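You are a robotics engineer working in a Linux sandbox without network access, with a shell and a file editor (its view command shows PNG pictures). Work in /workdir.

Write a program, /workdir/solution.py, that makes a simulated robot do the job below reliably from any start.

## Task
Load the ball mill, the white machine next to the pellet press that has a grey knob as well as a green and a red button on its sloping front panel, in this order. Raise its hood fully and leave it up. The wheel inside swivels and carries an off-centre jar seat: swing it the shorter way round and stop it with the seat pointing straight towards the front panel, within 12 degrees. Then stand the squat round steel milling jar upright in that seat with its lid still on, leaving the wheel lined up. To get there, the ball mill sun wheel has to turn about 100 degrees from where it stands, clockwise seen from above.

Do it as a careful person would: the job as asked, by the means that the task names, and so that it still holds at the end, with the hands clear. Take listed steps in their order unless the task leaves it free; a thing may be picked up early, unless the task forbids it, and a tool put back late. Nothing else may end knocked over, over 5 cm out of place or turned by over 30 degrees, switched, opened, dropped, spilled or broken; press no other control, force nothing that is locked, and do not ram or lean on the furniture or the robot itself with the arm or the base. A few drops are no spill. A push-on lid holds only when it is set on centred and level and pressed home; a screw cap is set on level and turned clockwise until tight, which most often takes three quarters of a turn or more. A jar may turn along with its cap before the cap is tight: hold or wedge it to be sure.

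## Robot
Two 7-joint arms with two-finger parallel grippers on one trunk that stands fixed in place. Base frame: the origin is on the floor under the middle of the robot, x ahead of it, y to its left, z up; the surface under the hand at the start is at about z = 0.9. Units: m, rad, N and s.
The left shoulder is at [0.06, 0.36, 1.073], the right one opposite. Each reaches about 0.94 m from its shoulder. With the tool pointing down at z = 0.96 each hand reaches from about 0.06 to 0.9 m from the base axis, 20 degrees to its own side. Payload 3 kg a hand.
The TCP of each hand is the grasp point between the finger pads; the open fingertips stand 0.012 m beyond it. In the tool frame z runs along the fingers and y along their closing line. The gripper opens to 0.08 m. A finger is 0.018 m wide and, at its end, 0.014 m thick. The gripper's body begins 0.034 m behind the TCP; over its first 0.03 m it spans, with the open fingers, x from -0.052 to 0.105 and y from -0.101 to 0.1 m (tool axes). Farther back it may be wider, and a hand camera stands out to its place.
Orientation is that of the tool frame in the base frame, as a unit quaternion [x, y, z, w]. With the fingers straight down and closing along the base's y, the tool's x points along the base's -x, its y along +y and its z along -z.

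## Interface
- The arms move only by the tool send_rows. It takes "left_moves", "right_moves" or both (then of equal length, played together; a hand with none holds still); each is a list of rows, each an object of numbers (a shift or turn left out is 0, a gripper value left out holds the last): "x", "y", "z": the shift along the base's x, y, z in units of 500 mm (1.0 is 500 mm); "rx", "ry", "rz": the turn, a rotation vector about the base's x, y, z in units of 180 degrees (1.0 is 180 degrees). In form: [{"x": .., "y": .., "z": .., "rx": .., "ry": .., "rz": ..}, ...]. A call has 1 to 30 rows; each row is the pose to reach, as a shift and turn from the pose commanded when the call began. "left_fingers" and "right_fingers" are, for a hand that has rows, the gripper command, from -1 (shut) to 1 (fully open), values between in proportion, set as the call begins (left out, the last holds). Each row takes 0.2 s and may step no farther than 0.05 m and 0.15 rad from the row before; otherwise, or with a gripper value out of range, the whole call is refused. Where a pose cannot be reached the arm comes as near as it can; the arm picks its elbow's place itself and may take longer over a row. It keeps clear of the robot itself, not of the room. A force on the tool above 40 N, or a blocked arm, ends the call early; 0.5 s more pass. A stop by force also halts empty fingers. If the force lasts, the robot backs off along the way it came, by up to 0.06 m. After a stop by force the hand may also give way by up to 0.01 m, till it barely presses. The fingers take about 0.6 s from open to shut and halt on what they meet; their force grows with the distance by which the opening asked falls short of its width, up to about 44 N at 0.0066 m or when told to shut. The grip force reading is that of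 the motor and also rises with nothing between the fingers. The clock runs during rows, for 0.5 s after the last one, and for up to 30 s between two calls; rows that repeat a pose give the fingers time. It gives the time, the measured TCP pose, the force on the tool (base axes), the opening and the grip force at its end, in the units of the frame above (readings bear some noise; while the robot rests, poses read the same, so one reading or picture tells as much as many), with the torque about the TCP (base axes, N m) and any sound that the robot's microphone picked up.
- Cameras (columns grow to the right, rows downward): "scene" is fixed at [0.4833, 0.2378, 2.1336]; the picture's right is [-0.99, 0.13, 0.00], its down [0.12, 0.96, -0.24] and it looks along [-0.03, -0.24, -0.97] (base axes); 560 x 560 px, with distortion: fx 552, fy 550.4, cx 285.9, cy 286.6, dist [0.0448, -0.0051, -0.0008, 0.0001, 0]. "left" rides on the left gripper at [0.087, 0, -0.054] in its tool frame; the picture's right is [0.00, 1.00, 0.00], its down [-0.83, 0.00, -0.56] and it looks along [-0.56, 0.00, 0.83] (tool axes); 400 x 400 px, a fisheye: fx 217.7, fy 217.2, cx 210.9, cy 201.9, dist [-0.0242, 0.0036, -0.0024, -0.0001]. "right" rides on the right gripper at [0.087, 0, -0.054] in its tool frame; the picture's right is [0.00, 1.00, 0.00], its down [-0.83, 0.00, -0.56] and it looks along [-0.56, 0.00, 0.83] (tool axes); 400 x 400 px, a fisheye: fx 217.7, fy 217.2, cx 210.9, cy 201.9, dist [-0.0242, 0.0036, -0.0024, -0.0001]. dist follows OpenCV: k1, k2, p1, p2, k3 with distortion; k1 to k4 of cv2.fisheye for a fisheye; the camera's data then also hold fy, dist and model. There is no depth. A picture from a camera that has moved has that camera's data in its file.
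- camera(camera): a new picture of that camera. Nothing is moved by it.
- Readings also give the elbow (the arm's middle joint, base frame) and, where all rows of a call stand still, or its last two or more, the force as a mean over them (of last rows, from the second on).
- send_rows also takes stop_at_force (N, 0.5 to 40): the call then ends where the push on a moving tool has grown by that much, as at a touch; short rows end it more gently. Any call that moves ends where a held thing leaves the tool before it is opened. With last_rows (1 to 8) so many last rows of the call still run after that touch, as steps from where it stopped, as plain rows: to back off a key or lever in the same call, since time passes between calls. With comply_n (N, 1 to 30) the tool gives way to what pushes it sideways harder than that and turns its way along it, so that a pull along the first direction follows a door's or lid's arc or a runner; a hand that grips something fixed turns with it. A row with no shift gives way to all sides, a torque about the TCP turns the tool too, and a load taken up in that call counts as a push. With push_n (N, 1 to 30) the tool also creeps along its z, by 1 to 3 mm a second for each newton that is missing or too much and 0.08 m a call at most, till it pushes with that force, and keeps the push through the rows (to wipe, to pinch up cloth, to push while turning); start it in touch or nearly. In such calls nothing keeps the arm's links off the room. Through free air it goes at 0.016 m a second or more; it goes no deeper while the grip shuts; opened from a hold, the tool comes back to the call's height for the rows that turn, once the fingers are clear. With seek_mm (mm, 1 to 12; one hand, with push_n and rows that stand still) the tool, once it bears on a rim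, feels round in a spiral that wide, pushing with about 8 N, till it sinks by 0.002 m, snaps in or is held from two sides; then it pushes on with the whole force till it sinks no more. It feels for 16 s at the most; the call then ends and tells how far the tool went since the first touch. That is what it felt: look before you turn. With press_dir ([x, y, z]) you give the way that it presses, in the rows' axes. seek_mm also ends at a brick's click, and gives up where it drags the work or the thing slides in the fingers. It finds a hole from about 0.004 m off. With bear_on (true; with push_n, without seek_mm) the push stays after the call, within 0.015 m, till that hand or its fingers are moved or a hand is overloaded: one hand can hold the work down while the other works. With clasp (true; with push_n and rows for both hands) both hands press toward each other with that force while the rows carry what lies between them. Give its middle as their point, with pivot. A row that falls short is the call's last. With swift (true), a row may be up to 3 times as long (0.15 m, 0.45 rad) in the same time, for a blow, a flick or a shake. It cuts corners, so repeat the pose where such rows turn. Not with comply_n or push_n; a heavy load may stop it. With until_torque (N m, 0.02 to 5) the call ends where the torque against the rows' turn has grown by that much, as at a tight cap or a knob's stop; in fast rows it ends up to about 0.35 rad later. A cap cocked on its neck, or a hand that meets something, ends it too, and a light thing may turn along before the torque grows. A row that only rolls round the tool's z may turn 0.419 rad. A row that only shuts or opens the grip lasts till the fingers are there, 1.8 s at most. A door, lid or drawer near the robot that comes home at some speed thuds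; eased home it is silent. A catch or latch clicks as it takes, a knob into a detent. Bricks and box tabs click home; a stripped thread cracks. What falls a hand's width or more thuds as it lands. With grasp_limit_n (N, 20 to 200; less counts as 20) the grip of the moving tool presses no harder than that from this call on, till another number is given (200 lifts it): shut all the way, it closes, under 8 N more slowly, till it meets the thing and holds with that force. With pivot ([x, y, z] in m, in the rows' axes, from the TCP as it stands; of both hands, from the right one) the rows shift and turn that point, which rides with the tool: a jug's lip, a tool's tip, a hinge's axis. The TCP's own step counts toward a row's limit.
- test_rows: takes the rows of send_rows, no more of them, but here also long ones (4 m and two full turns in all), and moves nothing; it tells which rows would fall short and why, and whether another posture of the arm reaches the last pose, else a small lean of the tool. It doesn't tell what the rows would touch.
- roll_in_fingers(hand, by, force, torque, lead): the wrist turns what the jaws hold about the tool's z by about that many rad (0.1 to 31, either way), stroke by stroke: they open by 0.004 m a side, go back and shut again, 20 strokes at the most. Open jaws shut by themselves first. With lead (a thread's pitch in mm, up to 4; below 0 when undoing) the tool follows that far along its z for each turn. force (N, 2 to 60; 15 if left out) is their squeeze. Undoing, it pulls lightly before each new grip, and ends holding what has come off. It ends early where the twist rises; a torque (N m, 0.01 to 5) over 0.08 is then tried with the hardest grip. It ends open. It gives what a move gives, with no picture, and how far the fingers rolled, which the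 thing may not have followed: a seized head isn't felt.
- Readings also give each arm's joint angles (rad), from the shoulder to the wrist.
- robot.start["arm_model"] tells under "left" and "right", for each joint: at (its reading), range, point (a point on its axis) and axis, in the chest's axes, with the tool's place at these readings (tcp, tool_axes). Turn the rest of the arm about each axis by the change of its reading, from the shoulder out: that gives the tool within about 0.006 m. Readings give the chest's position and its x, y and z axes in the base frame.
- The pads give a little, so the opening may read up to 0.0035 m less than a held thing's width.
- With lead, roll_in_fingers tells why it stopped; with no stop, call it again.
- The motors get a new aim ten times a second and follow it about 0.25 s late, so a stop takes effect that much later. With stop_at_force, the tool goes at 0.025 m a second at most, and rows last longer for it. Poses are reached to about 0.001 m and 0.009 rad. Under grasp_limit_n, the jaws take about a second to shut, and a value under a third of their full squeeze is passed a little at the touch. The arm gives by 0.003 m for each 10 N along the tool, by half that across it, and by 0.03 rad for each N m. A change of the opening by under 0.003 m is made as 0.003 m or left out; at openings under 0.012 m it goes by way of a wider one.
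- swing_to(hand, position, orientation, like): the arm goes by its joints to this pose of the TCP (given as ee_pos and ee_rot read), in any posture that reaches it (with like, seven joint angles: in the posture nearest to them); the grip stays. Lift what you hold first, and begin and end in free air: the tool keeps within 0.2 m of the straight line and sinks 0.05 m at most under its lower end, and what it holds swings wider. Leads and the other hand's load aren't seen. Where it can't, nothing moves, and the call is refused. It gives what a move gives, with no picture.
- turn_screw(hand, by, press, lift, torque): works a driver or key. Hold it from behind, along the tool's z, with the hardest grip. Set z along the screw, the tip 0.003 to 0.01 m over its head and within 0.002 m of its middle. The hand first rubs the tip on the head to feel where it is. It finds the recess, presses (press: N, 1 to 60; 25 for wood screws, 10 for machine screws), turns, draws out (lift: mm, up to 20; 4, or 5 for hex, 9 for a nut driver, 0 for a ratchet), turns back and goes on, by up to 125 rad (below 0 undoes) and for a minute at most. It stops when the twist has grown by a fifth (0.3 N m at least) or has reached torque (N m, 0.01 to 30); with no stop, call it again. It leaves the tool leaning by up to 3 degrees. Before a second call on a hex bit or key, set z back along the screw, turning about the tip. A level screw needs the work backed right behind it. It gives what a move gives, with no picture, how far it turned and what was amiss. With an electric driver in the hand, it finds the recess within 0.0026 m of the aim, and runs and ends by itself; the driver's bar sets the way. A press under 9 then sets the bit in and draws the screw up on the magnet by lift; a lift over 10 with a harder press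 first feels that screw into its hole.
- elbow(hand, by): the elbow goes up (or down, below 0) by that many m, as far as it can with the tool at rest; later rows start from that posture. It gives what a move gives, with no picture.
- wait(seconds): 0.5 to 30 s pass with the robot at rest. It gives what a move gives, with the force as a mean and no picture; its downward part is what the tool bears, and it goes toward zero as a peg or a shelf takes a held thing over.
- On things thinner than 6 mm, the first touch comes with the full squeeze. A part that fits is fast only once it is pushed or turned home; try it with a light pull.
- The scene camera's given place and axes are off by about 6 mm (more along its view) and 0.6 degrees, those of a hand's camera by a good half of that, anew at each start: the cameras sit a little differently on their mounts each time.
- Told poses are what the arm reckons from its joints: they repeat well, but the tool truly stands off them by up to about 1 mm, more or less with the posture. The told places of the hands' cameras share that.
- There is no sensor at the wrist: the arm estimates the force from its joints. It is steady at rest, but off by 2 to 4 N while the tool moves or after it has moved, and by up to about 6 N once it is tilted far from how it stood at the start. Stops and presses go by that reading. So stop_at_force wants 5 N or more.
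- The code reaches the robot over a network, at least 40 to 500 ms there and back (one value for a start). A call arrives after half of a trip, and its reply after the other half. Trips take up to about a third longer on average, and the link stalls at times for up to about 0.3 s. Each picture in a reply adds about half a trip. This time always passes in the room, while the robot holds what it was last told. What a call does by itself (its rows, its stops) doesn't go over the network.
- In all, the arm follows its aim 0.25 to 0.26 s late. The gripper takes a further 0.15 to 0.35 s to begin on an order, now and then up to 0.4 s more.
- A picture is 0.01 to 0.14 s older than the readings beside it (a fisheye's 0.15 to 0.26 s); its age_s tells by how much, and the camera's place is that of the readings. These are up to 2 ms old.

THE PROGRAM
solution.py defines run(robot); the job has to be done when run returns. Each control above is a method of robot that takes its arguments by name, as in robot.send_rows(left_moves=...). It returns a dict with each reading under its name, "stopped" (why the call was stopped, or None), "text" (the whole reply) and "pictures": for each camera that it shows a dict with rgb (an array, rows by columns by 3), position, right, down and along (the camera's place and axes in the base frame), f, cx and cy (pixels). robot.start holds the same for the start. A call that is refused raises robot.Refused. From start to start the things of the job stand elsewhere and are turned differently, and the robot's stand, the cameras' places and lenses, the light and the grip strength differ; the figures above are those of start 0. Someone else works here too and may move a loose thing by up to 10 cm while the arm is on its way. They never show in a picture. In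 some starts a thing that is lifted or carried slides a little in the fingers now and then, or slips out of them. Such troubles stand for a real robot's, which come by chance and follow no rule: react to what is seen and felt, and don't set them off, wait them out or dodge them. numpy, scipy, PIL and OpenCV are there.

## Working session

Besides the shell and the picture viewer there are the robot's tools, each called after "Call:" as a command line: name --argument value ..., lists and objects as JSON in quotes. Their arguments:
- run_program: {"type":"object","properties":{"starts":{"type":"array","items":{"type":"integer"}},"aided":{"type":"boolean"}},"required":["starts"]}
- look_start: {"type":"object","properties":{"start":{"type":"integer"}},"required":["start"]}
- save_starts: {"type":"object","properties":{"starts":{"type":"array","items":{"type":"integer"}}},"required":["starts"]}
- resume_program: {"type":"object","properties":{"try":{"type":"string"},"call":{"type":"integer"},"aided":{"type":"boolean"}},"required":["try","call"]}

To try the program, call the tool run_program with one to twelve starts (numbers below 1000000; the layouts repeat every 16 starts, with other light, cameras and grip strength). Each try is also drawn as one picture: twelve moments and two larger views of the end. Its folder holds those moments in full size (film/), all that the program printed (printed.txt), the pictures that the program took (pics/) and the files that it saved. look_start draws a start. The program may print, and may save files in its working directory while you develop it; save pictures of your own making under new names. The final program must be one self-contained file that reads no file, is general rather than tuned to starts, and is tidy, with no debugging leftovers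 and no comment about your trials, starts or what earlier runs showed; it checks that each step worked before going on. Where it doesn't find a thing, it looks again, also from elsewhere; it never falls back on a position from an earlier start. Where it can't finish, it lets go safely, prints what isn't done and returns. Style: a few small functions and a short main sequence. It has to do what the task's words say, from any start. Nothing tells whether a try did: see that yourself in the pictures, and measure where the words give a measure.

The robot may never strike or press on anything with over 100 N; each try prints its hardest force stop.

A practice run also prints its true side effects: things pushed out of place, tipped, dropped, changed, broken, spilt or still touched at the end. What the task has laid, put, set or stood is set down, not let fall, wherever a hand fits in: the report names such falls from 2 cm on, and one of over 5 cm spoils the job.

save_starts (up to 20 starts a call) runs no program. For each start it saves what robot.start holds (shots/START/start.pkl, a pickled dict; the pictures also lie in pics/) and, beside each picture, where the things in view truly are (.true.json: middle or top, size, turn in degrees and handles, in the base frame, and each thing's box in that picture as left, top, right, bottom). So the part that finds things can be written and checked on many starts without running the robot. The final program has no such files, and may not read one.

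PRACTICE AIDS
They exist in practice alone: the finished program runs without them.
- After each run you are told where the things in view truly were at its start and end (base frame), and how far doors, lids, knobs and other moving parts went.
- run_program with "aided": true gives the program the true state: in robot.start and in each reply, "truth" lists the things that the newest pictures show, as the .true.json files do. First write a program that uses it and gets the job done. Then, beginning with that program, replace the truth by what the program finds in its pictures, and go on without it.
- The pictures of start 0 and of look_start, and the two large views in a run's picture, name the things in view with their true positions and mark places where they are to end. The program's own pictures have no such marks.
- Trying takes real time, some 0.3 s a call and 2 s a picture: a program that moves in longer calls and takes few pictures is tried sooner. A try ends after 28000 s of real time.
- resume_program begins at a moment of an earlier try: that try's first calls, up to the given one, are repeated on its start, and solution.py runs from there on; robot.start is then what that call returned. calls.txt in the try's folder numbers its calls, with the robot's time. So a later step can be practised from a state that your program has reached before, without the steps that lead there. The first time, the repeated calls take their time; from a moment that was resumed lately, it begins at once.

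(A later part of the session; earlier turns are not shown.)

View /workdir/dev/m0.png

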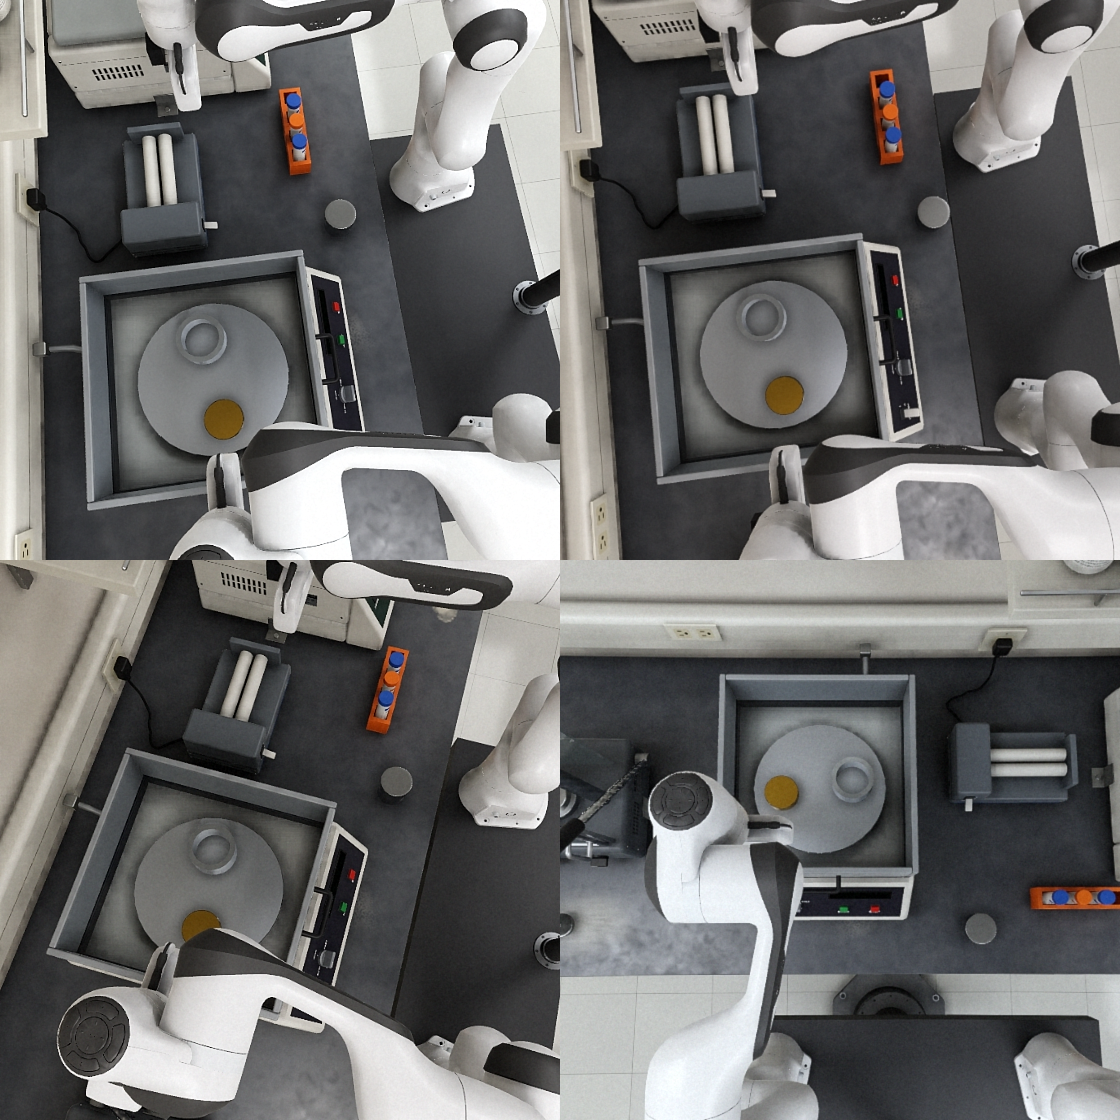

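View /workdir/dev/m1.png

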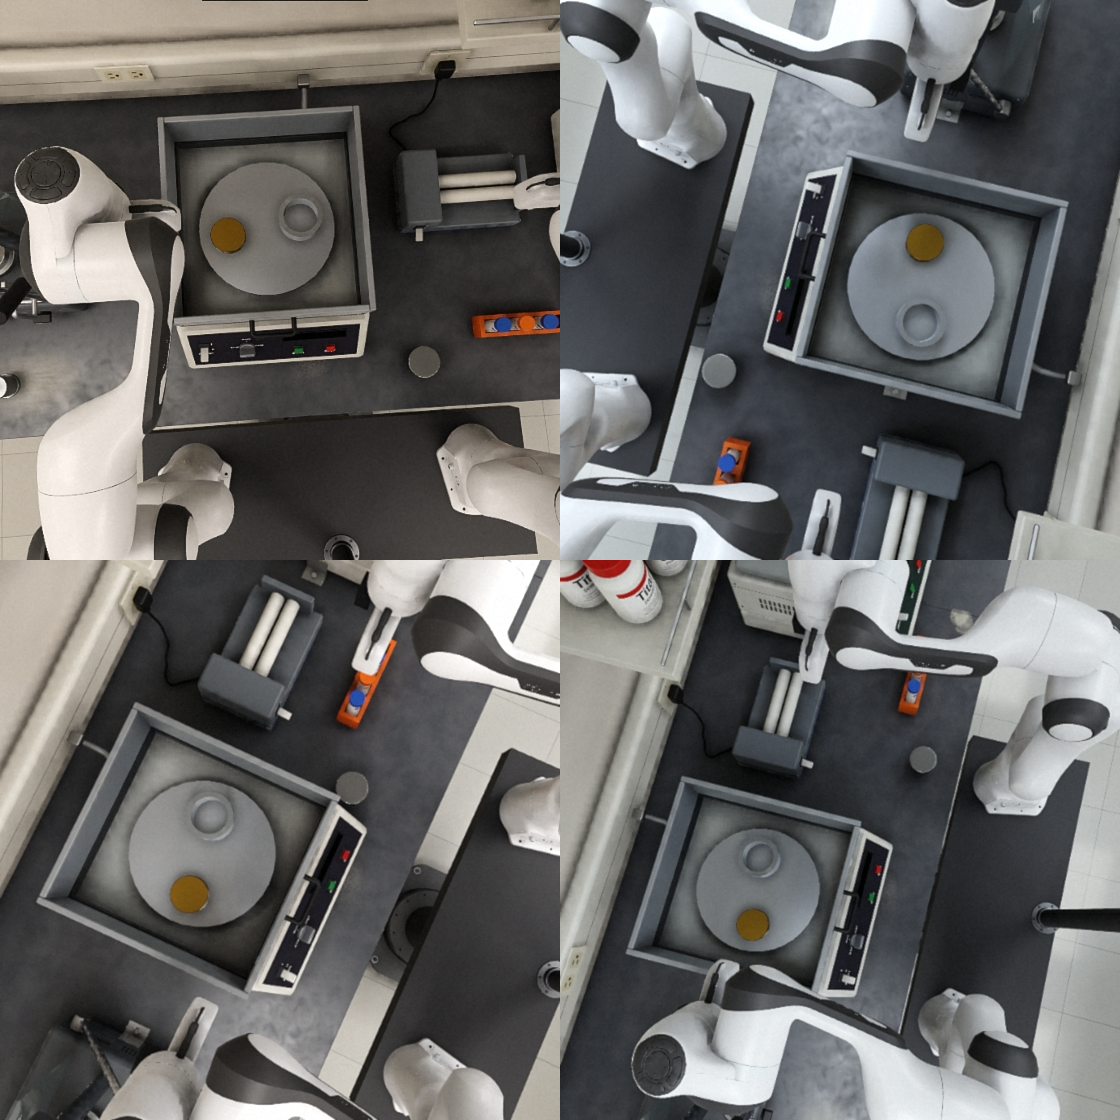

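View /workdir/dev/m2.png

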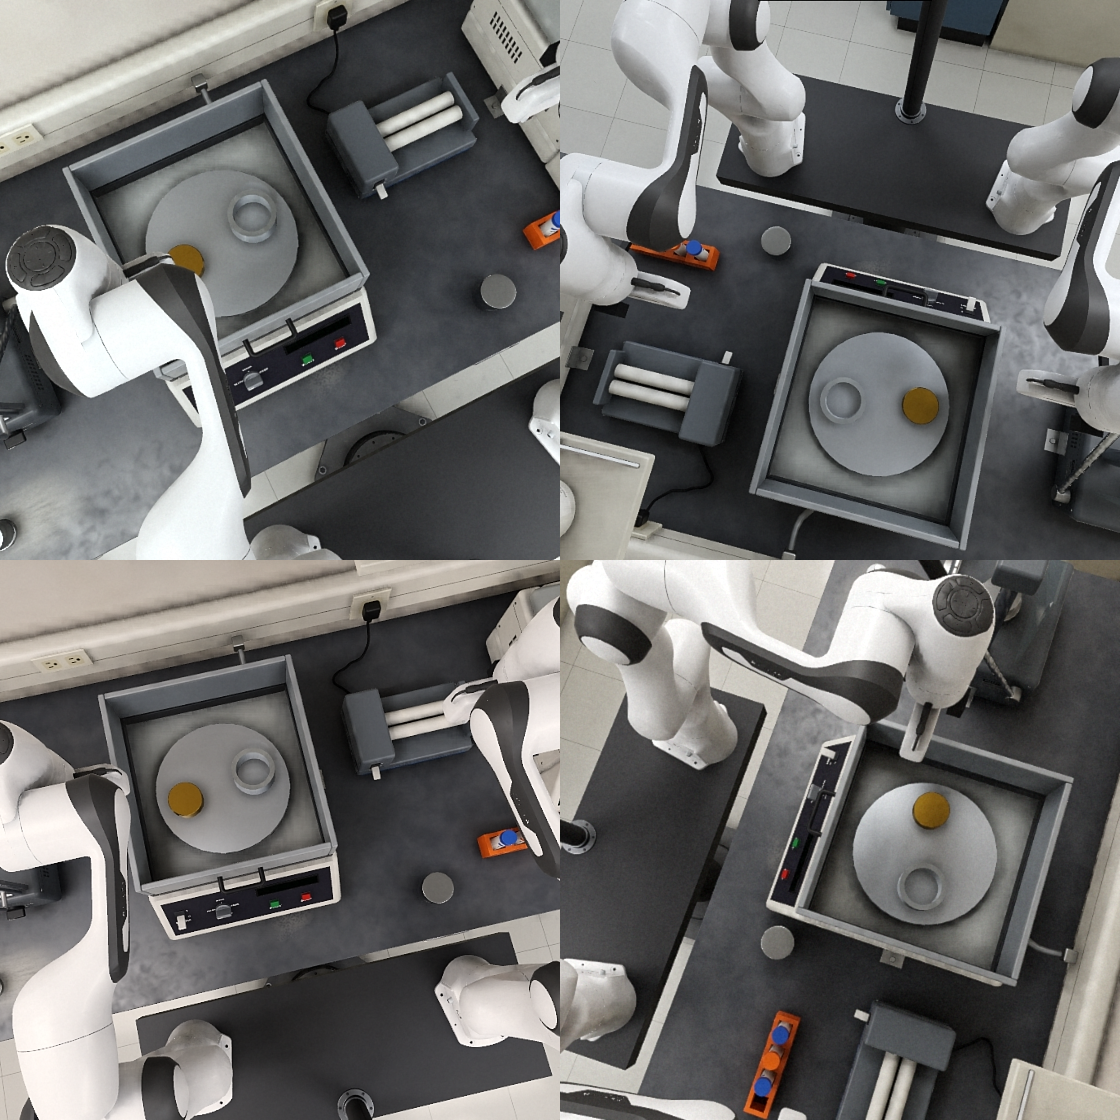

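View /workdir/dev/m3.png

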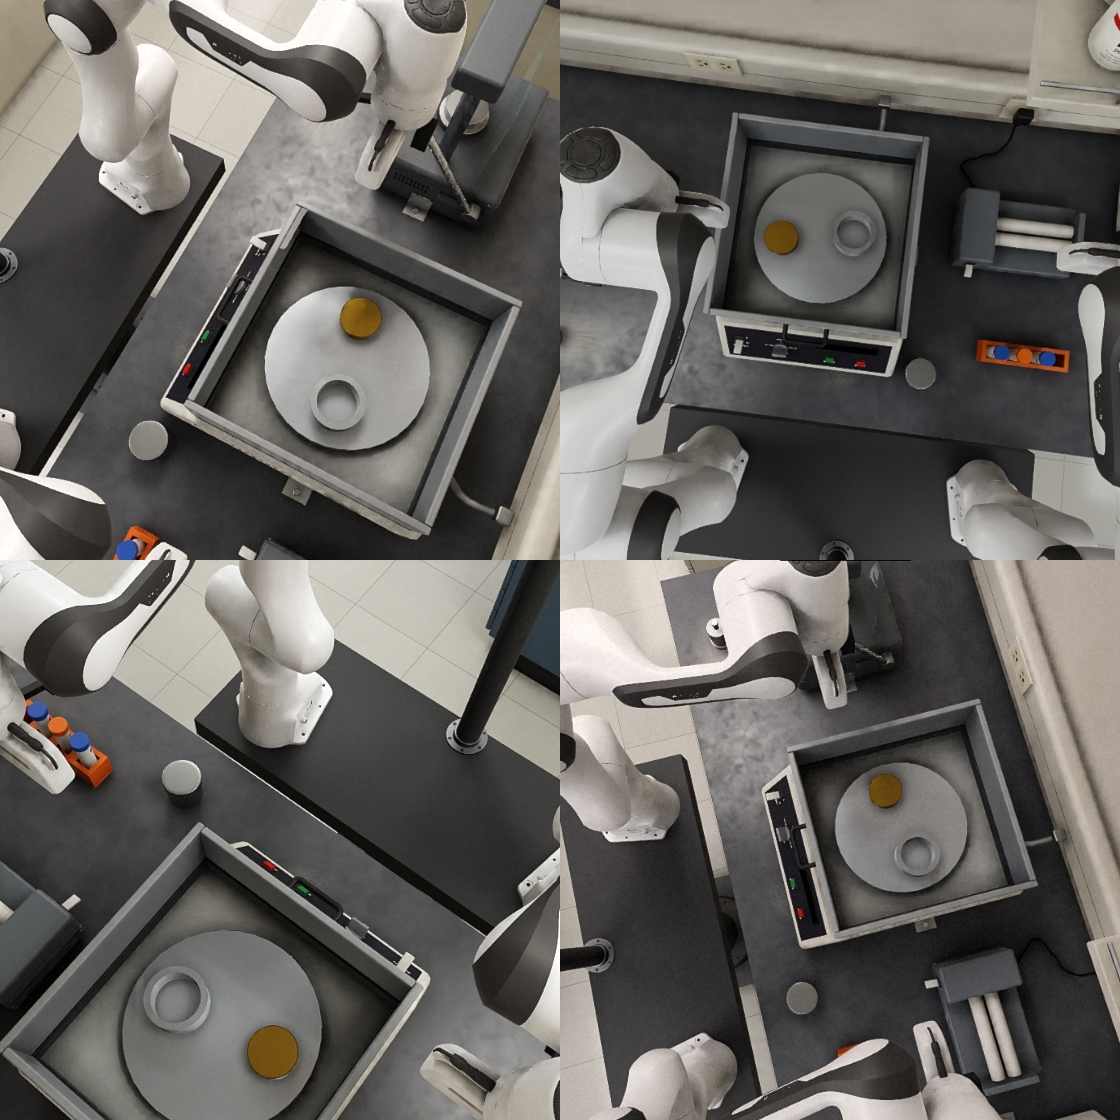

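```bash
cd /workdir; cat > dev/truth.py <<'E'
import json,pickle,glob
def truth(s):
    T={}
    for c in('scene','left','right'):
        for t in json.load(open(f'/workdir/shots/{s}/pics/000_{c}.true.json'))['things']:
            T.setdefault(t['name'],t)
    return T
def start(s): return pickle.load(open(f'/workdir/shots/{s}/start.pkl','rb'))
E
python3 -c "
import sys; sys.path.insert(0,'dev')
from truth import *
for s in range(16):
    T=truth(s); st=start(s)
    print(s,st['left_ee_pos'],st['right_ee_pos'],st['chest position'],st['pictures']['scene']['position'],st['pictures']['scene']['f'])
    for k,t in T.items():
        if 'mill' in k and 'switch' not in k: print('   ',k,{a:b for a,b in t.items() if a not in('name','box','moves','shut_open','tilt')})
    print('    ',[(k,t.get('centre')) for k,t in T.items() if 'mill' not in k and 'roller' not in k and 'switch' not in k])
"
```

```text
0 [0.5732, 0.3603, 1.3064] [0.5731, -0.3593, 1.3066] [-0.0001, 0.0004, 1.0731] [0.4833 0.2378 2.1336] 552.0
    ball mill hood {'centre': [0.614, 0.13, 1.164], 'handles': [[0.388, 0.13, 1.15]], 'axis': [0.0, 1.0, 0.0], 'pivot': [0.818, 0.13, 1.105], 'now': -0.0}
    ball mill sun wheel {'centre': [0.61, 0.132, 1.086], 'axis': [0.0, 0.0, 1.0], 'pivot': [0.61, 0.13, 1.08], 'now': 100.0}
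    milling jar {'centre': [0.31, -0.203, 0.926], 'size': [0.064, 0.064, 0.053], 'yaw': -90.0, 'foot_top_z': [0.9, 0.953]}
    ball mill jar seat {'top': [0.622, 0.061, 1.09], 'size': [0.068, 0.068], 'yaw': 10.0}
     [('pellet press pump lever', [0.561, 0.539, 1.185]), ('powder jar', [0.777, -0.297, 1.585]), ('sealed slurry tube cap', [0.38, -0.368, 1.012]), ('pellet press guard door', [0.494, 0.703, 1.143])]
1 [0.5731, 0.3608, 1.3067] [0.5732, -0.3595, 1.3059] [-0.0, 0.0, 1.073] [0.4665 0.1284 2.1561] 558.5
    ball mill hood {'centre': [0.614, 0.13, 1.164], 'handles': [[0.388, 0.13, 1.15]], 'axis': [0.0, 1.0, 0.0], 'pivot': [0.818, 0.13, 1.105], 'now': -0.0}
    ball mill sun wheel {'centre': [0.61, 0.132, 1.086], 'axis': [0.0, 0.0, 1.0], 'pivot': [0.61, 0.13, 1.08], 'now': 100.0}
    milling jar {'centre': [0.249, -0.13, 0.926], 'size': [0.064, 0.064, 0.053], 'yaw': -90.0, 'foot_top_z': [0.9, 0.953]}
    ball mill jar seat {'top': [0.622, 0.061, 1.09], 'size': [0.068, 0.068], 'yaw': 10.0}
    ball mill speed knob {'centre': [0.363, 0.19, 1.02], 'handles': [[0.357, 0.19, 1.023]], 'axis': [0.83, 0.0, -0.55], 'pivot': [0.371, 0.19, 1.014], 'now': 0.0}
     [('pellet press pump lever', [0.561, 0.539, 1.185]), ('pellet press guard door', [0.494, 0.703, 1.143]), ('sealed slurry tube cap', [0.319, -0.345, 1.012])]
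2 [0.5732, 0.3603, 1.3062] [0.5734, -0.3598, 1.3061] [-0.0, -0.0, 1.073] [0.409  0.2854 2.1327] 562.1
    ball mill hood {'centre': [0.614, 0.13, 1.164], 'handles': [[0.388, 0.13, 1.15]], 'axis': [0.0, 1.0, 0.0], 'pivot': [0.818, 0.13, 1.105], 'now': -0.0}
    ball mill sun wheel {'centre': [0.61, 0.132, 1.086], 'axis': [0.0, 0.0, 1.0], 'pivot': [0.61, 0.13, 1.08], 'now': 100.0}
    milling jar {'centre': [0.31, -0.227, 0.926], 'size': [0.064, 0.064, 0.053], 'yaw': -90.0, 'foot_top_z': [0.9, 0.953]}
    ball mill jar seat {'top': [0.622, 0.061, 1.09], 'size': [0.068, 0.068], 'yaw': 10.0}
    ball mill speed knob {'centre': [0.363, 0.19, 1.02], 'handles': [[0.357, 0.19, 1.023]], 'axis': [0.83, 0.0, -0.55], 'pivot': [0.371, 0.19, 1.014], 'now': 0.0}
     [('pellet press pump lever', [0.561, 0.539, 1.185]), ('sealed slurry tube cap', [0.38, -0.392, 1.012]), ('pellet press guard door', [0.494, 0.703, 1.143])]
3 [0.5732, 0.3597, 1.3061] [0.573, -0.3599, 1.306] [0.0001, 0.0001, 1.0731] [0.4488 0.1823 2.1478] 505.9
    ball mill hood {'centre': [0.714, 0.23, 1.164], 'handles': [[0.488, 0.23, 1.15]], 'axis': [0.0, 1.0, 0.0], 'pivot': [0.918, 0.23, 1.105], 'now': -0.0}
    ball mill sun wheel {'centre': [0.71, 0.232, 1.086], 'axis': [0.0, 0.0, 1.0], 'pivot': [0.71, 0.23, 1.08], 'now': 100.0}
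    milling jar {'centre': [0.41, -0.133, 0.926], 'size': [0.064, 0.064, 0.053], 'yaw': -90.0, 'foot_top_z': [0.9, 0.953]}
    ball mill jar seat {'top': [0.722, 0.161, 1.09], 'size': [0.068, 0.068], 'yaw': 10.0}
    ball mill speed knob {'centre': [0.463, 0.29, 1.02], 'handles': [[0.457, 0.29, 1.023]], 'axis': [0.83, 0.0, -0.55], 'pivot': [0.471, 0.29, 1.014], 'now': 0.0}
    ball mill start button {'centre': [0.455, 0.18, 0.998], 'handles': [[0.452, 0.18, 1.0]], 'axis': [0.83, 0.0, -0.55], 'now': -0.0}
     [('sealed slurry tube cap', [0.48, -0.348, 1.012]), ('pellet press pump lever', [0.661, 0.639, 1.185]), ('sealed slurry tube', [0.48, -0.348, 0.955]), ('bench centrifuge start button', [0.549, -0.62, 1.016])]
4 [0.5733, 0.3605, 1.3056] [0.5734, -0.3598, 1.3059] [0.0001, -0.0001, 1.073] [0.3755 0.1207 2.156 ] 528.4
    ball mill hood {'centre': [0.614, 0.13, 1.164], 'handles': [[0.388, 0.13, 1.15]], 'axis': [0.0, 1.0, 0.0], 'pivot': [0.818, 0.13, 1.105], 'now': -0.0}
    ball mill sun wheel {'centre': [0.61, 0.132, 1.086], 'axis': [0.0, 0.0, 1.0], 'pivot': [0.61, 0.13, 1.08], 'now': 100.0}
    milling jar {'centre': [0.31, -0.198, 0.926], 'size': [0.064, 0.064, 0.053], 'yaw': -90.0, 'foot_top_z': [0.9, 0.953]}
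    ball mill jar seat {'top': [0.622, 0.061, 1.09], 'size': [0.068, 0.068], 'yaw': 10.0}
    ball mill speed knob {'centre': [0.363, 0.19, 1.02], 'handles': [[0.357, 0.19, 1.023]], 'axis': [0.83, 0.0, -0.55], 'pivot': [0.371, 0.19, 1.014], 'now': 0.0}
     [('pellet press pump lever', [0.561, 0.539, 1.185]), ('sealed slurry tube cap', [0.38, -0.363, 1.012]), ('pellet press guard door', [0.494, 0.703, 1.143])]
5 [0.5732, 0.3601, 1.3064] [0.5731, -0.3602, 1.3065] [-0.0001, -0.0002, 1.0731] [ 0.5422 -0.0341  2.1741] 577.8
    ball mill hood {'centre': [0.664, 0.08, 1.164], 'handles': [[0.438, 0.08, 1.15]], 'axis': [0.0, 1.0, 0.0], 'pivot': [0.868, 0.08, 1.105], 'now': -0.0}
    ball mill sun wheel {'centre': [0.66, 0.082, 1.086], 'axis': [0.0, 0.0, 1.0], 'pivot': [0.66, 0.08, 1.08], 'now': 100.0}
    milling jar {'centre': [0.307, -0.18, 0.926], 'size': [0.064, 0.064, 0.053], 'yaw': -90.0, 'foot_top_z': [0.9, 0.953]}
    ball mill jar seat {'top': [0.672, 0.011, 1.09], 'size': [0.068, 0.068], 'yaw': 10.0}
    ball mill speed knob {'centre': [0.413, 0.14, 1.02], 'handles': [[0.407, 0.14, 1.023]], 'axis': [0.83, 0.0, -0.55], 'pivot': [0.421, 0.14, 1.014], 'now': 0.0}
     [('pellet press pump lever', [0.611, 0.489, 1.185]), ('pellet press guard door', [0.544, 0.653, 1.143]), ('sealed slurry tube cap', [0.377, -0.345, 1.012]), ('pellet press ram', [0.65, 0.66, 1.05])]
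6 [0.5731, 0.3607, 1.3064] [0.573, -0.3598, 1.3064] [-0.0001, 0.0, 1.0728] [0.5501 0.0667 2.1287] 545.7
    ball mill hood {'centre': [0.714, 0.08, 1.164], 'handles': [[0.488, 0.08, 1.15]], 'axis': [0.0, 1.0, 0.0], 'pivot': [0.918, 0.08, 1.105], 'now': -0.0}
    ball mill sun wheel {'centre': [0.71, 0.082, 1.086], 'axis': [0.0, 0.0, 1.0], 'pivot': [0.71, 0.08, 1.08], 'now': 100.0}
    milling jar {'centre': [0.499, -0.18, 0.926], 'size': [0.064, 0.064, 0.053], 'yaw': -90.0, 'foot_top_z': [0.9, 0.953]}
    ball mill jar seat {'top': [0.722, 0.011, 1.09], 'size': [0.068, 0.068], 'yaw': 10.0}
    ball mill speed knob {'centre': [0.463, 0.14, 1.02], 'handles': [[0.457, 0.14, 1.023]], 'axis': [0.83, 0.0, -0.55], 'pivot': [0.471, 0.14, 1.014], 'now': 0.0}
     [('pellet press pump lever', [0.661, 0.489, 1.185]), ('sealed slurry tube cap', [0.569, -0.345, 1.012]), ('pellet press guard door', [0.594, 0.653, 1.143]), ('sealed slurry tube', [0.569, -0.345, 0.955]), ('tube rack', [0.569, -0.42, 0.925])]
7 [0.5731, 0.36, 1.3064] [0.5732, -0.3599, 1.3062] [0.0, -0.0001, 1.0729] [0.3978 0.1322 2.2109] 493.5
    ball mill hood {'centre': [0.614, 0.13, 1.164], 'handles': [[0.388, 0.13, 1.15]], 'axis': [0.0, 1.0, 0.0], 'pivot': [0.818, 0.13, 1.105], 'now': -0.0}
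    ball mill sun wheel {'centre': [0.61, 0.132, 1.086], 'axis': [0.0, 0.0, 1.0], 'pivot': [0.61, 0.13, 1.08], 'now': 100.0}
    milling jar {'centre': [0.31, -0.301, 0.926], 'size': [0.064, 0.064, 0.053], 'yaw': -90.0, 'foot_top_z': [0.9, 0.953]}
    ball mill jar seat {'top': [0.622, 0.061, 1.09], 'size': [0.068, 0.068], 'yaw': 10.0}
     [('pellet press pump lever', [0.561, 0.539, 1.185]), ('powder jar', [0.777, -0.297, 1.585]), ('sealed slurry tube cap', [0.38, -0.466, 1.012]), ('pellet press guard door', [0.494, 0.703, 1.143])]
8 [0.573, 0.3601, 1.306] [0.5734, -0.3592, 1.3067] [-0.0, 0.0001, 1.0729] [0.3412 0.2112 2.1718] 614.9
    ball mill hood {'centre': [0.664, 0.18, 1.164], 'handles': [[0.438, 0.18, 1.15]], 'axis': [0.0, 1.0, 0.0], 'pivot': [0.868, 0.18, 1.105], 'now': -0.0}
    ball mill sun wheel {'centre': [0.66, 0.182, 1.086], 'axis': [0.0, 0.0, 1.0], 'pivot': [0.66, 0.18, 1.08], 'now': 100.0}
    milling jar {'centre': [0.36, -0.273, 0.926], 'size': [0.064, 0.064, 0.053], 'yaw': -90.0, 'foot_top_z': [0.9, 0.953]}
    ball mill jar seat {'top': [0.672, 0.111, 1.09], 'size': [0.068, 0.068], 'yaw': 10.0}
    ball mill speed knob {'centre': [0.413, 0.24, 1.02], 'handles': [[0.407, 0.24, 1.023]], 'axis': [0.83, 0.0, -0.55], 'pivot': [0.421, 0.24, 1.014], 'now': 0.0}
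     [('pellet press pump lever', [0.611, 0.589, 1.185]), ('sealed slurry tube cap', [0.43, -0.438, 1.012]), ('sealed slurry tube', [0.43, -0.438, 0.955])]
9 [0.5731, 0.3603, 1.3062] [0.5729, -0.3604, 1.3062] [-0.0, 0.0001, 1.0731] [0.64   0.0071 2.1631] 528.2
    ball mill hood {'centre': [0.664, 0.08, 1.164], 'handles': [[0.438, 0.08, 1.15]], 'axis': [0.0, 1.0, 0.0], 'pivot': [0.868, 0.08, 1.105], 'now': -0.0}
    ball mill sun wheel {'centre': [0.66, 0.082, 1.086], 'axis': [0.0, 0.0, 1.0], 'pivot': [0.66, 0.08, 1.08], 'now': 100.0}
    milling jar {'centre': [0.36, -0.23, 0.926], 'size': [0.064, 0.064, 0.053], 'yaw': -90.0, 'foot_top_z': [0.9, 0.953]}
    ball mill jar seat {'top': [0.672, 0.011, 1.09], 'size': [0.068, 0.068], 'yaw': 10.0}
    ball mill speed knob {'centre': [0.413, 0.14, 1.02], 'handles': [[0.407, 0.14, 1.023]], 'axis': [0.83, 0.0, -0.55], 'pivot': [0.421, 0.14, 1.014], 'now': 0.0}
     [('pellet press pump lever', [0.611, 0.489, 1.185]), ('sealed slurry tube cap', [0.43, -0.395, 1.012]), ('pellet press guard door', [0.544, 0.653, 1.143]), ('sealed slurry tube', [0.43, -0.395, 0.955])]
10 [0.573, 0.3596, 1.3064] [0.5733, -0.3601, 1.3062] [-0.0001, -0.0001, 1.073] [0.2832 0.0693 2.1957] 551.4
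    ball mill hood {'centre': [0.614, 0.13, 1.164], 'handles': [[0.388, 0.13, 1.15]], 'axis': [0.0, 1.0, 0.0], 'pivot': [0.818, 0.13, 1.105], 'now': -0.0}
    ball mill sun wheel {'centre': [0.61, 0.132, 1.086], 'axis': [0.0, 0.0, 1.0], 'pivot': [0.61, 0.13, 1.08], 'now': 100.0}
    milling jar {'centre': [0.31, -0.282, 0.926], 'size': [0.064, 0.064, 0.053], 'yaw': -90.0, 'foot_top_z': [0.9, 0.953]}
    ball mill jar seat {'top': [0.622, 0.061, 1.09], 'size': [0.068, 0.068], 'yaw': 10.0}
    ball mill speed knob {'centre': [0.363, 0.19, 1.02], 'handles': [[0.357, 0.19, 1.023]], 'axis': [0.83, 0.0, -0.55], 'pivot': [0.371, 0.19, 1.014], 'now': 0.0}
     [('pellet press pump lever', [0.561, 0.539, 1.185]), ('sealed slurry tube cap', [0.38, -0.447, 1.012]), ('pellet press guard door', [0.494, 0.703, 1.143])]
11 [0.5732, 0.3601, 1.3065] [0.5732, -0.3599, 1.306] [-0.0, 0.0001, 1.0731] [ 0.5631 -0.018   2.143 ] 543.9
    ball mill hood {'centre': [0.664, 0.18, 1.164], 'handles': [[0.438, 0.18, 1.15]], 'axis': [0.0, 1.0, 0.0], 'pivot': [0.868, 0.18, 1.105], 'now': -0.0}
    ball mill sun wheel {'centre': [0.66, 0.182, 1.086], 'axis': [0.0, 0.0, 1.0], 'pivot': [0.66, 0.18, 1.08], 'now': 100.0}
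    milling jar {'centre': [0.434, -0.08, 0.926], 'size': [0.064, 0.064, 0.053], 'yaw': -90.0, 'foot_top_z': [0.9, 0.953]}
    ball mill jar seat {'top': [0.672, 0.111, 1.09], 'size': [0.068, 0.068], 'yaw': 10.0}
    ball mill speed knob {'centre': [0.413, 0.24, 1.02], 'handles': [[0.407, 0.24, 1.023]], 'axis': [0.83, 0.0, -0.55], 'pivot': [0.421, 0.24, 1.014], 'now': 0.0}
     [('pellet press pump lever', [0.611, 0.589, 1.185]), ('sealed slurry tube cap', [0.504, -0.345, 1.012]), ('sealed slurry tube', [0.504, -0.345, 0.955]), ('tube rack', [0.504, -0.32, 0.925])]
12 [0.5732, 0.3601, 1.3058] [0.573, -0.3598, 1.3062] [0.0, 0.0, 1.0728] [ 0.6465 -0.158   2.1103] 618.9
    ball mill hood {'centre': [0.664, 0.08, 1.164], 'handles': [[0.438, 0.08, 1.15]], 'axis': [0.0, 1.0, 0.0], 'pivot': [0.868, 0.08, 1.105], 'now': -0.0}
    ball mill sun wheel {'centre': [0.66, 0.082, 1.086], 'axis': [0.0, 0.0, 1.0], 'pivot': [0.66, 0.08, 1.08], 'now': 100.0}
    milling jar {'centre': [0.401, -0.18, 0.926], 'size': [0.064, 0.064, 0.053], 'yaw': -90.0, 'foot_top_z': [0.9, 0.953]}
    ball mill jar seat {'top': [0.672, 0.011, 1.09], 'size': [0.068, 0.068], 'yaw': 10.0}
     [('pellet press pump lever', [0.611, 0.489, 1.185]), ('sealed slurry tube cap', [0.471, -0.345, 1.012]), ('pellet press guard door', [0.544, 0.653, 1.143]), ('sealed slurry tube', [0.471, -0.345, 0.955])]
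13 [0.5732, 0.36, 1.3065] [0.5729, -0.3591, 1.3067] [-0.0001, 0.0001, 1.0731] [0.4044 0.0604 2.1271] 500.3
    ball mill hood {'centre': [0.614, 0.13, 1.164], 'handles': [[0.388, 0.13, 1.15]], 'axis': [0.0, 1.0, 0.0], 'pivot': [0.818, 0.13, 1.105], 'now': -0.0}
    ball mill sun wheel {'centre': [0.61, 0.132, 1.086], 'axis': [0.0, 0.0, 1.0], 'pivot': [0.61, 0.13, 1.08], 'now': 100.0}
    milling jar {'centre': [0.348, -0.13, 0.926], 'size': [0.064, 0.064, 0.053], 'yaw': -90.0, 'foot_top_z': [0.9, 0.953]}
    ball mill jar seat {'top': [0.622, 0.061, 1.09], 'size': [0.068, 0.068], 'yaw': 10.0}
     [('pellet press pump lever', [0.561, 0.539, 1.185]), ('sealed slurry tube cap', [0.418, -0.345, 1.012]), ('sealed slurry tube', [0.418, -0.345, 0.955])]
14 [0.5731, 0.36, 1.3062] [0.5733, -0.3601, 1.3063] [-0.0001, -0.0001, 1.0727] [0.7422 0.1922 2.1714] 755.7
    ball mill hood {'centre': [0.664, 0.03, 1.164], 'handles': [[0.438, 0.03, 1.15]], 'axis': [0.0, 1.0, 0.0], 'pivot': [0.868, 0.03, 1.105], 'now': -0.0}
    ball mill sun wheel {'centre': [0.66, 0.032, 1.086], 'axis': [0.0, 0.0, 1.0], 'pivot': [0.66, 0.03, 1.08], 'now': 100.0}
    milling jar {'centre': [0.36, -0.323, 0.926], 'size': [0.064, 0.064, 0.053], 'yaw': -90.0, 'foot_top_z': [0.9, 0.953]}
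    ball mill jar seat {'top': [0.672, -0.039, 1.09], 'size': [0.068, 0.068], 'yaw': 10.0}
     [('pellet press pump lever', [0.611, 0.439, 1.185]), ('pellet press guard door', [0.544, 0.603, 1.143]), ('sealed slurry tube cap', [0.43, -0.488, 1.012]), ('pellet press ram', [0.65, 0.61, 1.05]), ('pellet press release valve', [0.52, 0.54, 0.97]), ('sealed slurry tube', [0.43, -0.488, 0.955])]
15 [0.5733, 0.3605, 1.3063] [0.5735, -0.3605, 1.3061] [-0.0, -0.0001, 1.073] [ 0.5065 -0.0823  2.1701] 520.7
    ball mill hood {'centre': [0.664, 0.08, 1.164], 'handles': [[0.438, 0.08, 1.15]], 'axis': [0.0, 1.0, 0.0], 'pivot': [0.868, 0.08, 1.105], 'now': -0.0}
    ball mill sun wheel {'centre': [0.66, 0.082, 1.086], 'axis': [0.0, 0.0, 1.0], 'pivot': [0.66, 0.08, 1.08], 'now': 100.0}
    milling jar {'centre': [0.36, -0.222, 0.926], 'size': [0.064, 0.064, 0.053], 'yaw': -90.0, 'foot_top_z': [0.9, 0.953]}
    ball mill jar seat {'top': [0.672, 0.011, 1.09], 'size': [0.068, 0.068], 'yaw': 10.0}
    ball mill speed knob {'centre': [0.413, 0.14, 1.02], 'handles': [[0.407, 0.14, 1.023]], 'axis': [0.83, 0.0, -0.55], 'pivot': [0.421, 0.14, 1.014], 'now': 0.0}
     [('pellet press pump lever', [0.611, 0.489, 1.185]), ('sealed slurry tube cap', [0.43, -0.387, 1.012]), ('pellet press guard door', [0.544, 0.653, 1.143]), ('sealed slurry tube', [0.43, -0.387, 0.955])]
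```

```bash
cd /workdir; cat > dev/lib.py <<'E'
import numpy as np, pickle
from scipy.spatial.transform import Rotation as Rot
DOWN = np.diag([-1., 1., -1.])
def Rz(d): return Rot.from_euler('z', d, degrees=True).as_matrix()
def Ry(d): return Rot.from_euler('y', d, degrees=True).as_matrix()
def Rx(d): return Rot.from_euler('x', d, degrees=True).as_matrix()
class Arm:
    def __init__(s, robot, hand):
        s.robot, s.hand, s.last = robot, hand, robot.start
    @property
    def p(s): return np.array(s.last[s.hand + '_ee_pos'])
    @property
    def R(s): return Rot.from_quat(s.last[s.hand + '_ee_rot']).as_matrix()
    @property
    def f(s): return np.array(s.last[s.hand + '_ft_force'])
    def rows(s, way, step=0.04, turn=0.12):
        p0, R0 = s.p, s.R
        out = []; pa, Ra = p0, R0
        for p, R in way:
            p = np.array(p, float); R = Ra if R is None else R
            rv = Rot.from_matrix(R @ Ra.T).as_rotvec()
            n = max(1, int(np.ceil(max(np.linalg.norm(p - pa) / step, np.linalg.norm(rv) / turn))))
            for i in range(1, n + 1):
                out.append((pa + (p - pa) * i / n, Rot.from_rotvec(rv * i / n).as_matrix() @ Ra))
            pa, Ra = p, R
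        return out
    def path(s, way, step=0.04, turn=0.12, fingers=None, **kw):
        poses = s.rows(way, step, turn)
        p0, R0 = s.p, s.R
        for k in range(0, len(poses), 30):
            rows = []
            for p, R in poses[k:k + 30]:
                d = (p - p0) / 0.5; r = Rot.from_matrix(R @ R0.T).as_rotvec() / np.pi
                rows.append(dict(zip(('x', 'y', 'z', 'rx', 'ry', 'rz'), map(float, (*d, *r)))))
            a = {s.hand + '_moves': rows, **kw}
            if fingers is not None: a[s.hand + '_fingers'] = fingers
            s.last = s.robot.send_rows(**a)
            p0, R0 = p, R
            if s.last['stopped']: print('STOPPED', s.last['stopped']); break
        print(s.hand, 'at', s.p, 'err', np.round(s.p - poses[-1][0], 4), 'rot err %.3f' % Rot.from_matrix(s.R @ poses[-1][1].T).magnitude(), 'F', s.f, 'w', s.last[s.hand + '_gripper_width'], 'q', s.last[s.hand + '_joint angles'], 'elbow', s.last[s.hand + '_elbow'])
        return s.last
    def go(s, p, R=None, **kw): return s.path([(p, R)], **kw)
    def grip(s, v, n=5, **kw):
        s.last = s.robot.send_rows(**{s.hand + '_moves': [{}] * n, s.hand + '_fingers': v}, **kw)
        print('grip', s.last[s.hand + '_gripper_width'], s.last[s.hand + '_gripper_force'], s.f)
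    def look(s, cam=None):
        r = s.robot.camera(camera=cam or s.hand); return r['pictures'][cam or s.hand]
def thing(reply, name):
    for t in reply.get('truth', []):
        if t['name'] == name: return t
E
cat > dev/e1.py <<'E'
def run(robot):
    L, Rr = Arm(robot,'left'), Arm(robot,'right')
    print([t['name'] for t in robot.start['truth']])
    r=L.go([0.45,0.25,1.40]); print(r['text']); print(r['pictures'].keys())
    L.go([0.55,0.13,1.36]); L.look()
    L.go([0.33,0.13,1.30]); L.look()
    L.go([0.33,0.13,1.20],Ry(-30)@DOWN); L.look()
    L.go([0.33,0.25,1.20],Rz(-35)@Ry(-30)@DOWN); L.look()
    L.go([0.45,0.33,1.42],DOWN)
    Rr.go([0.35,-0.2,1.25]); Rr.look()
    Rr.go([0.42,-0.2,1.22],Rz(70)@Ry(-40)@DOWN); Rr.look()
    Rr.go([0.33,-0.05,1.20],Rz(60)@Ry(-30)@DOWN); Rr.look()
    Rr.go([0.31,-0.2,1.20],DOWN)
    Rr.go([0.31,-0.2,1.03],DOWN); Rr.look()
    r=robot.camera(camera='scene'); print(r['text'])
E
cat dev/lib.py dev/e1.py > solution.py
```

```text
(no output)
```

Call:
run_program --starts '[0]' --aided true

```text
start 0: the program ran to its end; ended at 31 s after 20 calls; force stops 0; side effects: none; picture: runs/003_start0/film.png
truly, at the start (base frame, m): ball mill hood middle [0.614, 0.13, 1.164], turned to -0.0 degrees (shut 0.0, open 100.0); ball mill sun wheel middle [0.61, 0.132, 1.086], turned to 100.0 degrees (shut 0.0, open 360.0); milling jar middle [0.31, -0.203, 0.926], turned -90.0 degrees; ball mill jar seat top [0.622, 0.061, 1.09], turned 10.0 degrees; pellet press pump lever middle [0.561, 0.539, 1.185], turned to -0.0 degrees (shut 0.0, open 38.0); powder jar middle [0.777, -0.297, 1.585], turned -103.0 degrees; sealed slurry tube cap middle [0.38, -0.368, 1.012], turned -90.0 degrees; roller mixer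 front roller middle [0.682, -0.352, 0.97], turned to 0.0 degrees (shut 0.0, open 360.0); sealed slurry tube cap middle [0.38, -0.418, 1.012], turned -90.0 degrees; ball mill power switch middle [0.36, 0.28, 1.026], turned to -0.0 degrees (shut 0.0, open 36.0); roller mixer rear roller middle [0.718, -0.352, 0.97], turned to 0.0 degrees (shut 0.0, open 360.0); sealed slurry tube cap middle [0.38, -0.468, 1.012], turned -90.0 degrees; roller mixer motor switch middle [0.599, -0.215, 0.967], turned to -0.0 degrees (shut 0.0, open 36.0); bench centrifuge power switch middle [0.454, -0.62, 1.046], turned to -0.0 degrees (shut 0.0, open 36.0); roller mixer middle [0.699, -0.32, 0.955], turned -90.0 degrees; pellet press guard door middle [0.494, 0.703, 1.143], turned to 0.0 degrees (shut 0.0, open 110.0)
truly, at the end (base frame, m): ball mill hood middle [0.614, 0.13, 1.164], turned to -0.0 degrees (shut 0.0, open 100.0); ball mill sun wheel middle [0.61, 0.132, 1.086], turned to 100.0 degrees (shut 0.0, open 360.0); milling jar middle [0.31, -0.203, 0.926], turned -90.0 degrees; milling jar cap middle [0.31, -0.203, 0.962], turned -90.0 degrees; sealed slurry tube cap middle [0.38, -0.368, 1.012], turned -90.0 degrees; sealed slurry tube middle [0.38, -0.368, 0.955], turned -90.0 degrees; ball mill stop button middle [0.355, 0.01, 0.998], slid to -0.0 (shut 0.0, open 0.003); sealed slurry tube cap middle [0.38, -0.418, 1.012], turned -90.0 degrees; sealed slurry tube middle [0.38, -0.418, 0.955], turned -90.0 degrees; tube rack middle [0.38, -0.443, 0.925], turned -90.0 degrees; sealed slurry tube cap middle [0.38, -0.468, 1.012], turned -90.0 degrees; ball mill start button middle [0.355, 0.08, 0.998], slid to -0.0 (shut 0.0, open 0.003); sealed slurry tube middle [0.38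, -0.468, 0.955], turned -90.0 degrees; roller mixer motor switch middle [0.599, -0.215, 0.967], turned to -0.0 degrees (shut 0.0, open 36.0); pellet press pump lever middle [0.561, 0.539, 1.185], turned to -0.0 degrees (shut 0.0, open 38.0); ball mill speed knob middle [0.363, 0.19, 1.02], turned to 0.0 degrees (shut 0.0, open 180.0)
truly, parts that move: ball mill hood turns from 0 (shut) to 100 (open) degrees: -0 at the start, -0 to -0 on the way, -0 at the end; ball mill sun wheel turns from 0 (shut) to 360 (open) degrees: 100 at the start, 100 to 100 on the way, 100 at the end; pellet press pump lever turns from 0 (shut) to 38 (open) degrees: -0 at the start, -0 to -0 on the way, -0 at the end; roller mixer front roller turns from 0 (shut) to 360 (open) degrees: 0 at the start, 0 to 0 on the way, 0 at the end; ball mill power switch turns from 0 (shut) to 36 (open) degrees: -0 at the start, -0 to -0 on the way, -0 at the end; roller mixer rear roller turns from 0 (shut) to 360 (open) degrees: 0 at the start, 0 to 0 on the way, 0 at the end; roller mixer motor switch turns from 0 (shut) to 36 (open) degrees: -0 at the start, -0 to -0 on the way, -0 at the end; bench centrifuge power switch turns from 0 (shut) to 36 (open) degrees: -0 at the start, -0 to -0 on the way, -0 at the end
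orce: 0.1
left_joint angles: [0.099, -0.312, 0.129, 1.534, 0.038, 1.915, 0.236]
left_elbow: [0.0399, 0.3508, 1.3991]
right_ee_pos: [0.5734, -0.3591, 1.3065]
right_ee_rot: [-0.001, 1.0, 0.0, 0.0]
right_ft_force: [1.0, 0.0, 0.5]
right_torque: [-0.03, 0.08, -0.05]
right_gripper_width: 0.0801
right_gripper_force: 0.0
right_joint angles: [0.002, -0.101, 0.0, 1.578, 0.0, 1.663, 0.0]
right_elbow: [0.11, -0.36, 1.3961]
left joints allow a turn about the tool's z of: [4.014, -1.92]
chest position: [0.0002, 0.0006, 1.0731]
chest axes: [[1.0, 0.0, -0.0003], [0.0, 1.0, -0.0002], [0.0003, 0.0002, 1.0]]
dict_keys([])
left at [0.549  0.1294 1.3614] err [-0.001  -0.0006  0.0014] rot err 0.003 F [-1.   0.8 -0.2] w 0.0801 q [0.188, 0.084, 0.274, 1.204, -0.026, 1.855, 0.456] elbow [0.16, 0.3178, 1.3811]
left at [0.3316 0.1305 1.2987] err [ 0.0016  0.0005 -0.0013] rot err 0.003 F [-0.9  0.   2.3] w 0.0801 q [0.257, -0.623, 0.288, 2.044, 0.166, 1.696, 0.515] elbow [-0.062, 0.3681, 1.3759]
left at [0.3298 0.1301 1.1999] err [-0.0002  0.0001 -0.0001] rot err 0.003 F [-0.7  2.3  2.2] w 0.0801 q [0.283, -1.002, 0.442, 2.637, 0.087, 1.014, 0.585] elbow [-0.1669, 0.3889, 1.306]
left at [0.3298 0.2499 1.2003] err [-0.0002 -0.0001  0.0003] rot err 0.005 F [-0.6 -0.1  0. ] w 0.0801 q [0.487, -1.237, -0.122, 2.803, -0.017, 1.061, -0.192] elbow [-0.1751, 0.496, 1.2541]
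left at [0.4497 0.3307 1.4202] err [-0.0003  0.0007  0.0002] rot err 0.004 F [-0.6  1.1  1.2] w 0.0801 q [0.278, -0.312, -0.141, 1.471, -0.051, 1.976, 0.124] elbow [0.044, 0.3773, 1.3991]
right at [ 0.3493 -0.2001  1.2499] err [-0.0007 -0.0001 -0.0001] rot err 0.003 F [1.6 0.7 1. ] w 0.0801 q [0.152, -0.724, 0.23, 2.25, 0.15, 1.602, 0.33] elbow [-0.0911, -0.3639, 1.363]
right at [ 0.4211 -0.1989  1.2202] err [0.0011 0.0011 0.0002] rot err 0.007 F [ 0.6 -0.5  0.2] w 0.0801 q [0.634, -0.819, -0.325, 2.566, 0.353, 0.927, -1.026] elbow [-0.0679, -0.4859, 1.3462]
right at [ 0.3293 -0.0514  1.1993] err [-0.0007 -0.0014 -0.0007] rot err 0.010 F [ 2.6 -2.6 -1.8] w 0.0801 q [0.602, -0.78, 0.183, 2.595, 0.356, 0.834, -0.447] elbow [-0.0839, -0.441, 1.355]
right at [ 0.31   -0.1996  1.2009] err [0.     0.0004 0.0009] rot err 0.007 F [ 0.4  1.3 -0.7] w 0.0801 q [0.19, -0.874, 0.248, 2.457, 0.194, 1.538, 0.347] elbow [-0.1309, -0.3761, 1.3371]
right at [ 0.31   -0.2002  1.03  ] err [ 0.     -0.0002  0.    ] rot err 0.005 F [1.6 0.3 1. ] w 0.0801 q [0.234, -0.826, 0.337, 2.866, 0.283, 1.091, 0.332] elbow [-0.1209, -0.375, 1.3439]
taken
```

```bash
cd /workdir; ls runs/003_start0 runs/003_start0/pics; cat runs/003_start0/calls.txt | head -5; head -30 runs/003_start0/printed.txt
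cat > dev/mont.py <<'E'
import sys
from PIL import Image, ImageDraw
def mont(out,files,cols=3,size=500):
    rows=(len(files)+cols-1)//cols
    im=Image.new('RGB',(cols*size,rows*size))
    for i,f in enumerate(files):
        a=Image.open(f).convert('RGB').resize((size,size),Image.LANCZOS); ImageDraw.Draw(a).text((3,3),f[-32:],fill=(255,255,0))
        im.paste(a,((i%cols)*size,(i//cols)*size))
    im.save(out)
if __name__=='__main__': mont(sys.argv[1],sys.argv[4:],int(sys.argv[2]),int(sys.argv[3]))
E
python3 dev/mont.py dev/a.png 3 560 $(ls runs/003_start0/pics/*.png | grep -v 000_)
```

```text
runs/003_start0:
calls.txt
film
film.png
pics
printed.txt
solution.py

runs/003_start0/pics:
000_left.json
000_left.png
000_right.json
000_right.png
000_scene.json
000_scene.png
003_left.json
003_left.png
006_left.json
006_left.png
008_left.json
008_left.png
011_left.json
011_left.png
015_right.json
015_right.png
017_right.json
017_right.png
020_right.json
020_right.png
024_right.json
024_right.png
025_scene.json
025_scene.png
1 1.8 s send_rows
2 3.7 s send_rows
3 4.2 s camera
4 6.6 s send_rows
5 7.0 s camera
['ball mill hood', 'ball mill sun wheel', 'milling jar', 'ball mill jar seat', 'pellet press pump lever', 'powder jar', 'sealed slurry tube cap', 'roller mixer front roller', 'sealed slurry tube cap', 'ball mill power switch', 'roller mixer rear roller', 'sealed slurry tube cap', 'roller mixer motor switch', 'bench centrifuge power switch', 'roller mixer', 'pellet press guard door']
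left at [0.4496 0.2501 1.3995] err [-0.0004  0.0001 -0.0005] rot err 0.003 F [-0.4  1.   0. ] w 0.0801 q [0.099, -0.312, 0.129, 1.534, 0.038, 1.915, 0.236] elbow [0.0399, 0.3508, 1.3991]
t: 1.8
left_ee_pos: [0.4496, 0.2501, 1.3995]
left_ee_rot: [-0.001, 1.0, 0.001, 0.001]
left_ft_force: [-0.4, 1.0, 0.0]
left_torque: [-0.12, -0.08, 0.12]
left_gripper_width: 0.0801
left_gripper_force: 0.1
left_joint angles: [0.099, -0.312, 0.129, 1.534, 0.038, 1.915, 0.236]
left_elbow: [0.0399, 0.3508, 1.3991]
right_ee_pos: [0.5734, -0.3591, 1.3065]
right_ee_rot: [-0.001, 1.0, 0.0, 0.0]
right_ft_force: [1.0, 0.0, 0.5]
right_torque: [-0.03, 0.08, -0.05]
right_gripper_width: 0.0801
right_gripper_force: 0.0
right_joint angles: [0.002, -0.101, 0.0, 1.578, 0.0, 1.663, 0.0]
right_elbow: [0.11, -0.36, 1.3961]
left joints allow a turn about the tool's z of: [4.014, -1.92]
chest position: [0.0002, 0.0006, 1.0731]
chest axes: [[1.0, 0.0, -0.0003], [0.0, 1.0, -0.0002], [0.0003, 0.0002, 1.0]]
dict_keys([])
left at [0.549  0.1294 1.3614] err [-0.001  -0.0006  0.0014] rot err 0.003 F [-1.   0.8 -0.2] w 0.0801 q [0.188, 0.084, 0.274, 1.204, -0.026, 1.855, 0.456] elbow [0.16, 0.3178, 1.3811]
left at [0.3316 0.1305 1.2987] err [ 0.0016  0.0005 -0.0013] rot err 0.003 F [-0.9  0.   2.3] w 0.0801 q [0.257, -0.623, 0.288, 2.044, 0.166, 1.696, 0.515] elbow [-0.062, 0.3681, 1.3759]
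left at [0.3298 0.1301 1.1999] err [-0.0002  0.0001 -0.0001] rot err 0.003 F [-0.7  2.3  2.2] w 0.0801 q [0.283, -1.002, 0.442, 2.637, 0.087, 1.014, 0.585] elbow [-0.1669, 0.3889, 1.306]
left at [0.3298 0.2499 1.2003] err [-0.0002 -0.0001  0.0003] rot err 0.005 F [-0.6 -0.1  0. ] w 0.0801 q [0.487, -1.237, -0.122, 2.803, -0.017, 1.061, -0.192] elbow [-0.1751, 0.496, 1.2541]
left at [0.4497 0.3307 1.4202] err [-0.0003  0.0007  0.0002] rot err 0.004 F [-0.6  1.1  1.2] w 0.0801 q [0.278, -0.312, -0.141, 1.471, -0.051, 1.976, 0.124] elbow [0.044, 0.3773, 1.3991]
right at [ 0.3493 -0.2001  1.2499] err [-0.0007 -0.0001 -0.0001] rot err 0.003 F [1.6 0.7 1. ] w 0.0801 q [0.152, -0.724, 0.23, 2.25, 0.15, 1.602, 0.33] elbow [-0.0911, -0.3639, 1.363]
right at [ 0.4211 -0.1989  1.2202] err [0.0011 0.0011 0.0002] rot err 0.007 F [ 0.6 -0.5  0.2] w 0.0801 q [0.634, -0.819, -0.325, 2.566, 0.353, 0.927, -1.026] elbow [-0.0679, -0.4859, 1.3462]
```

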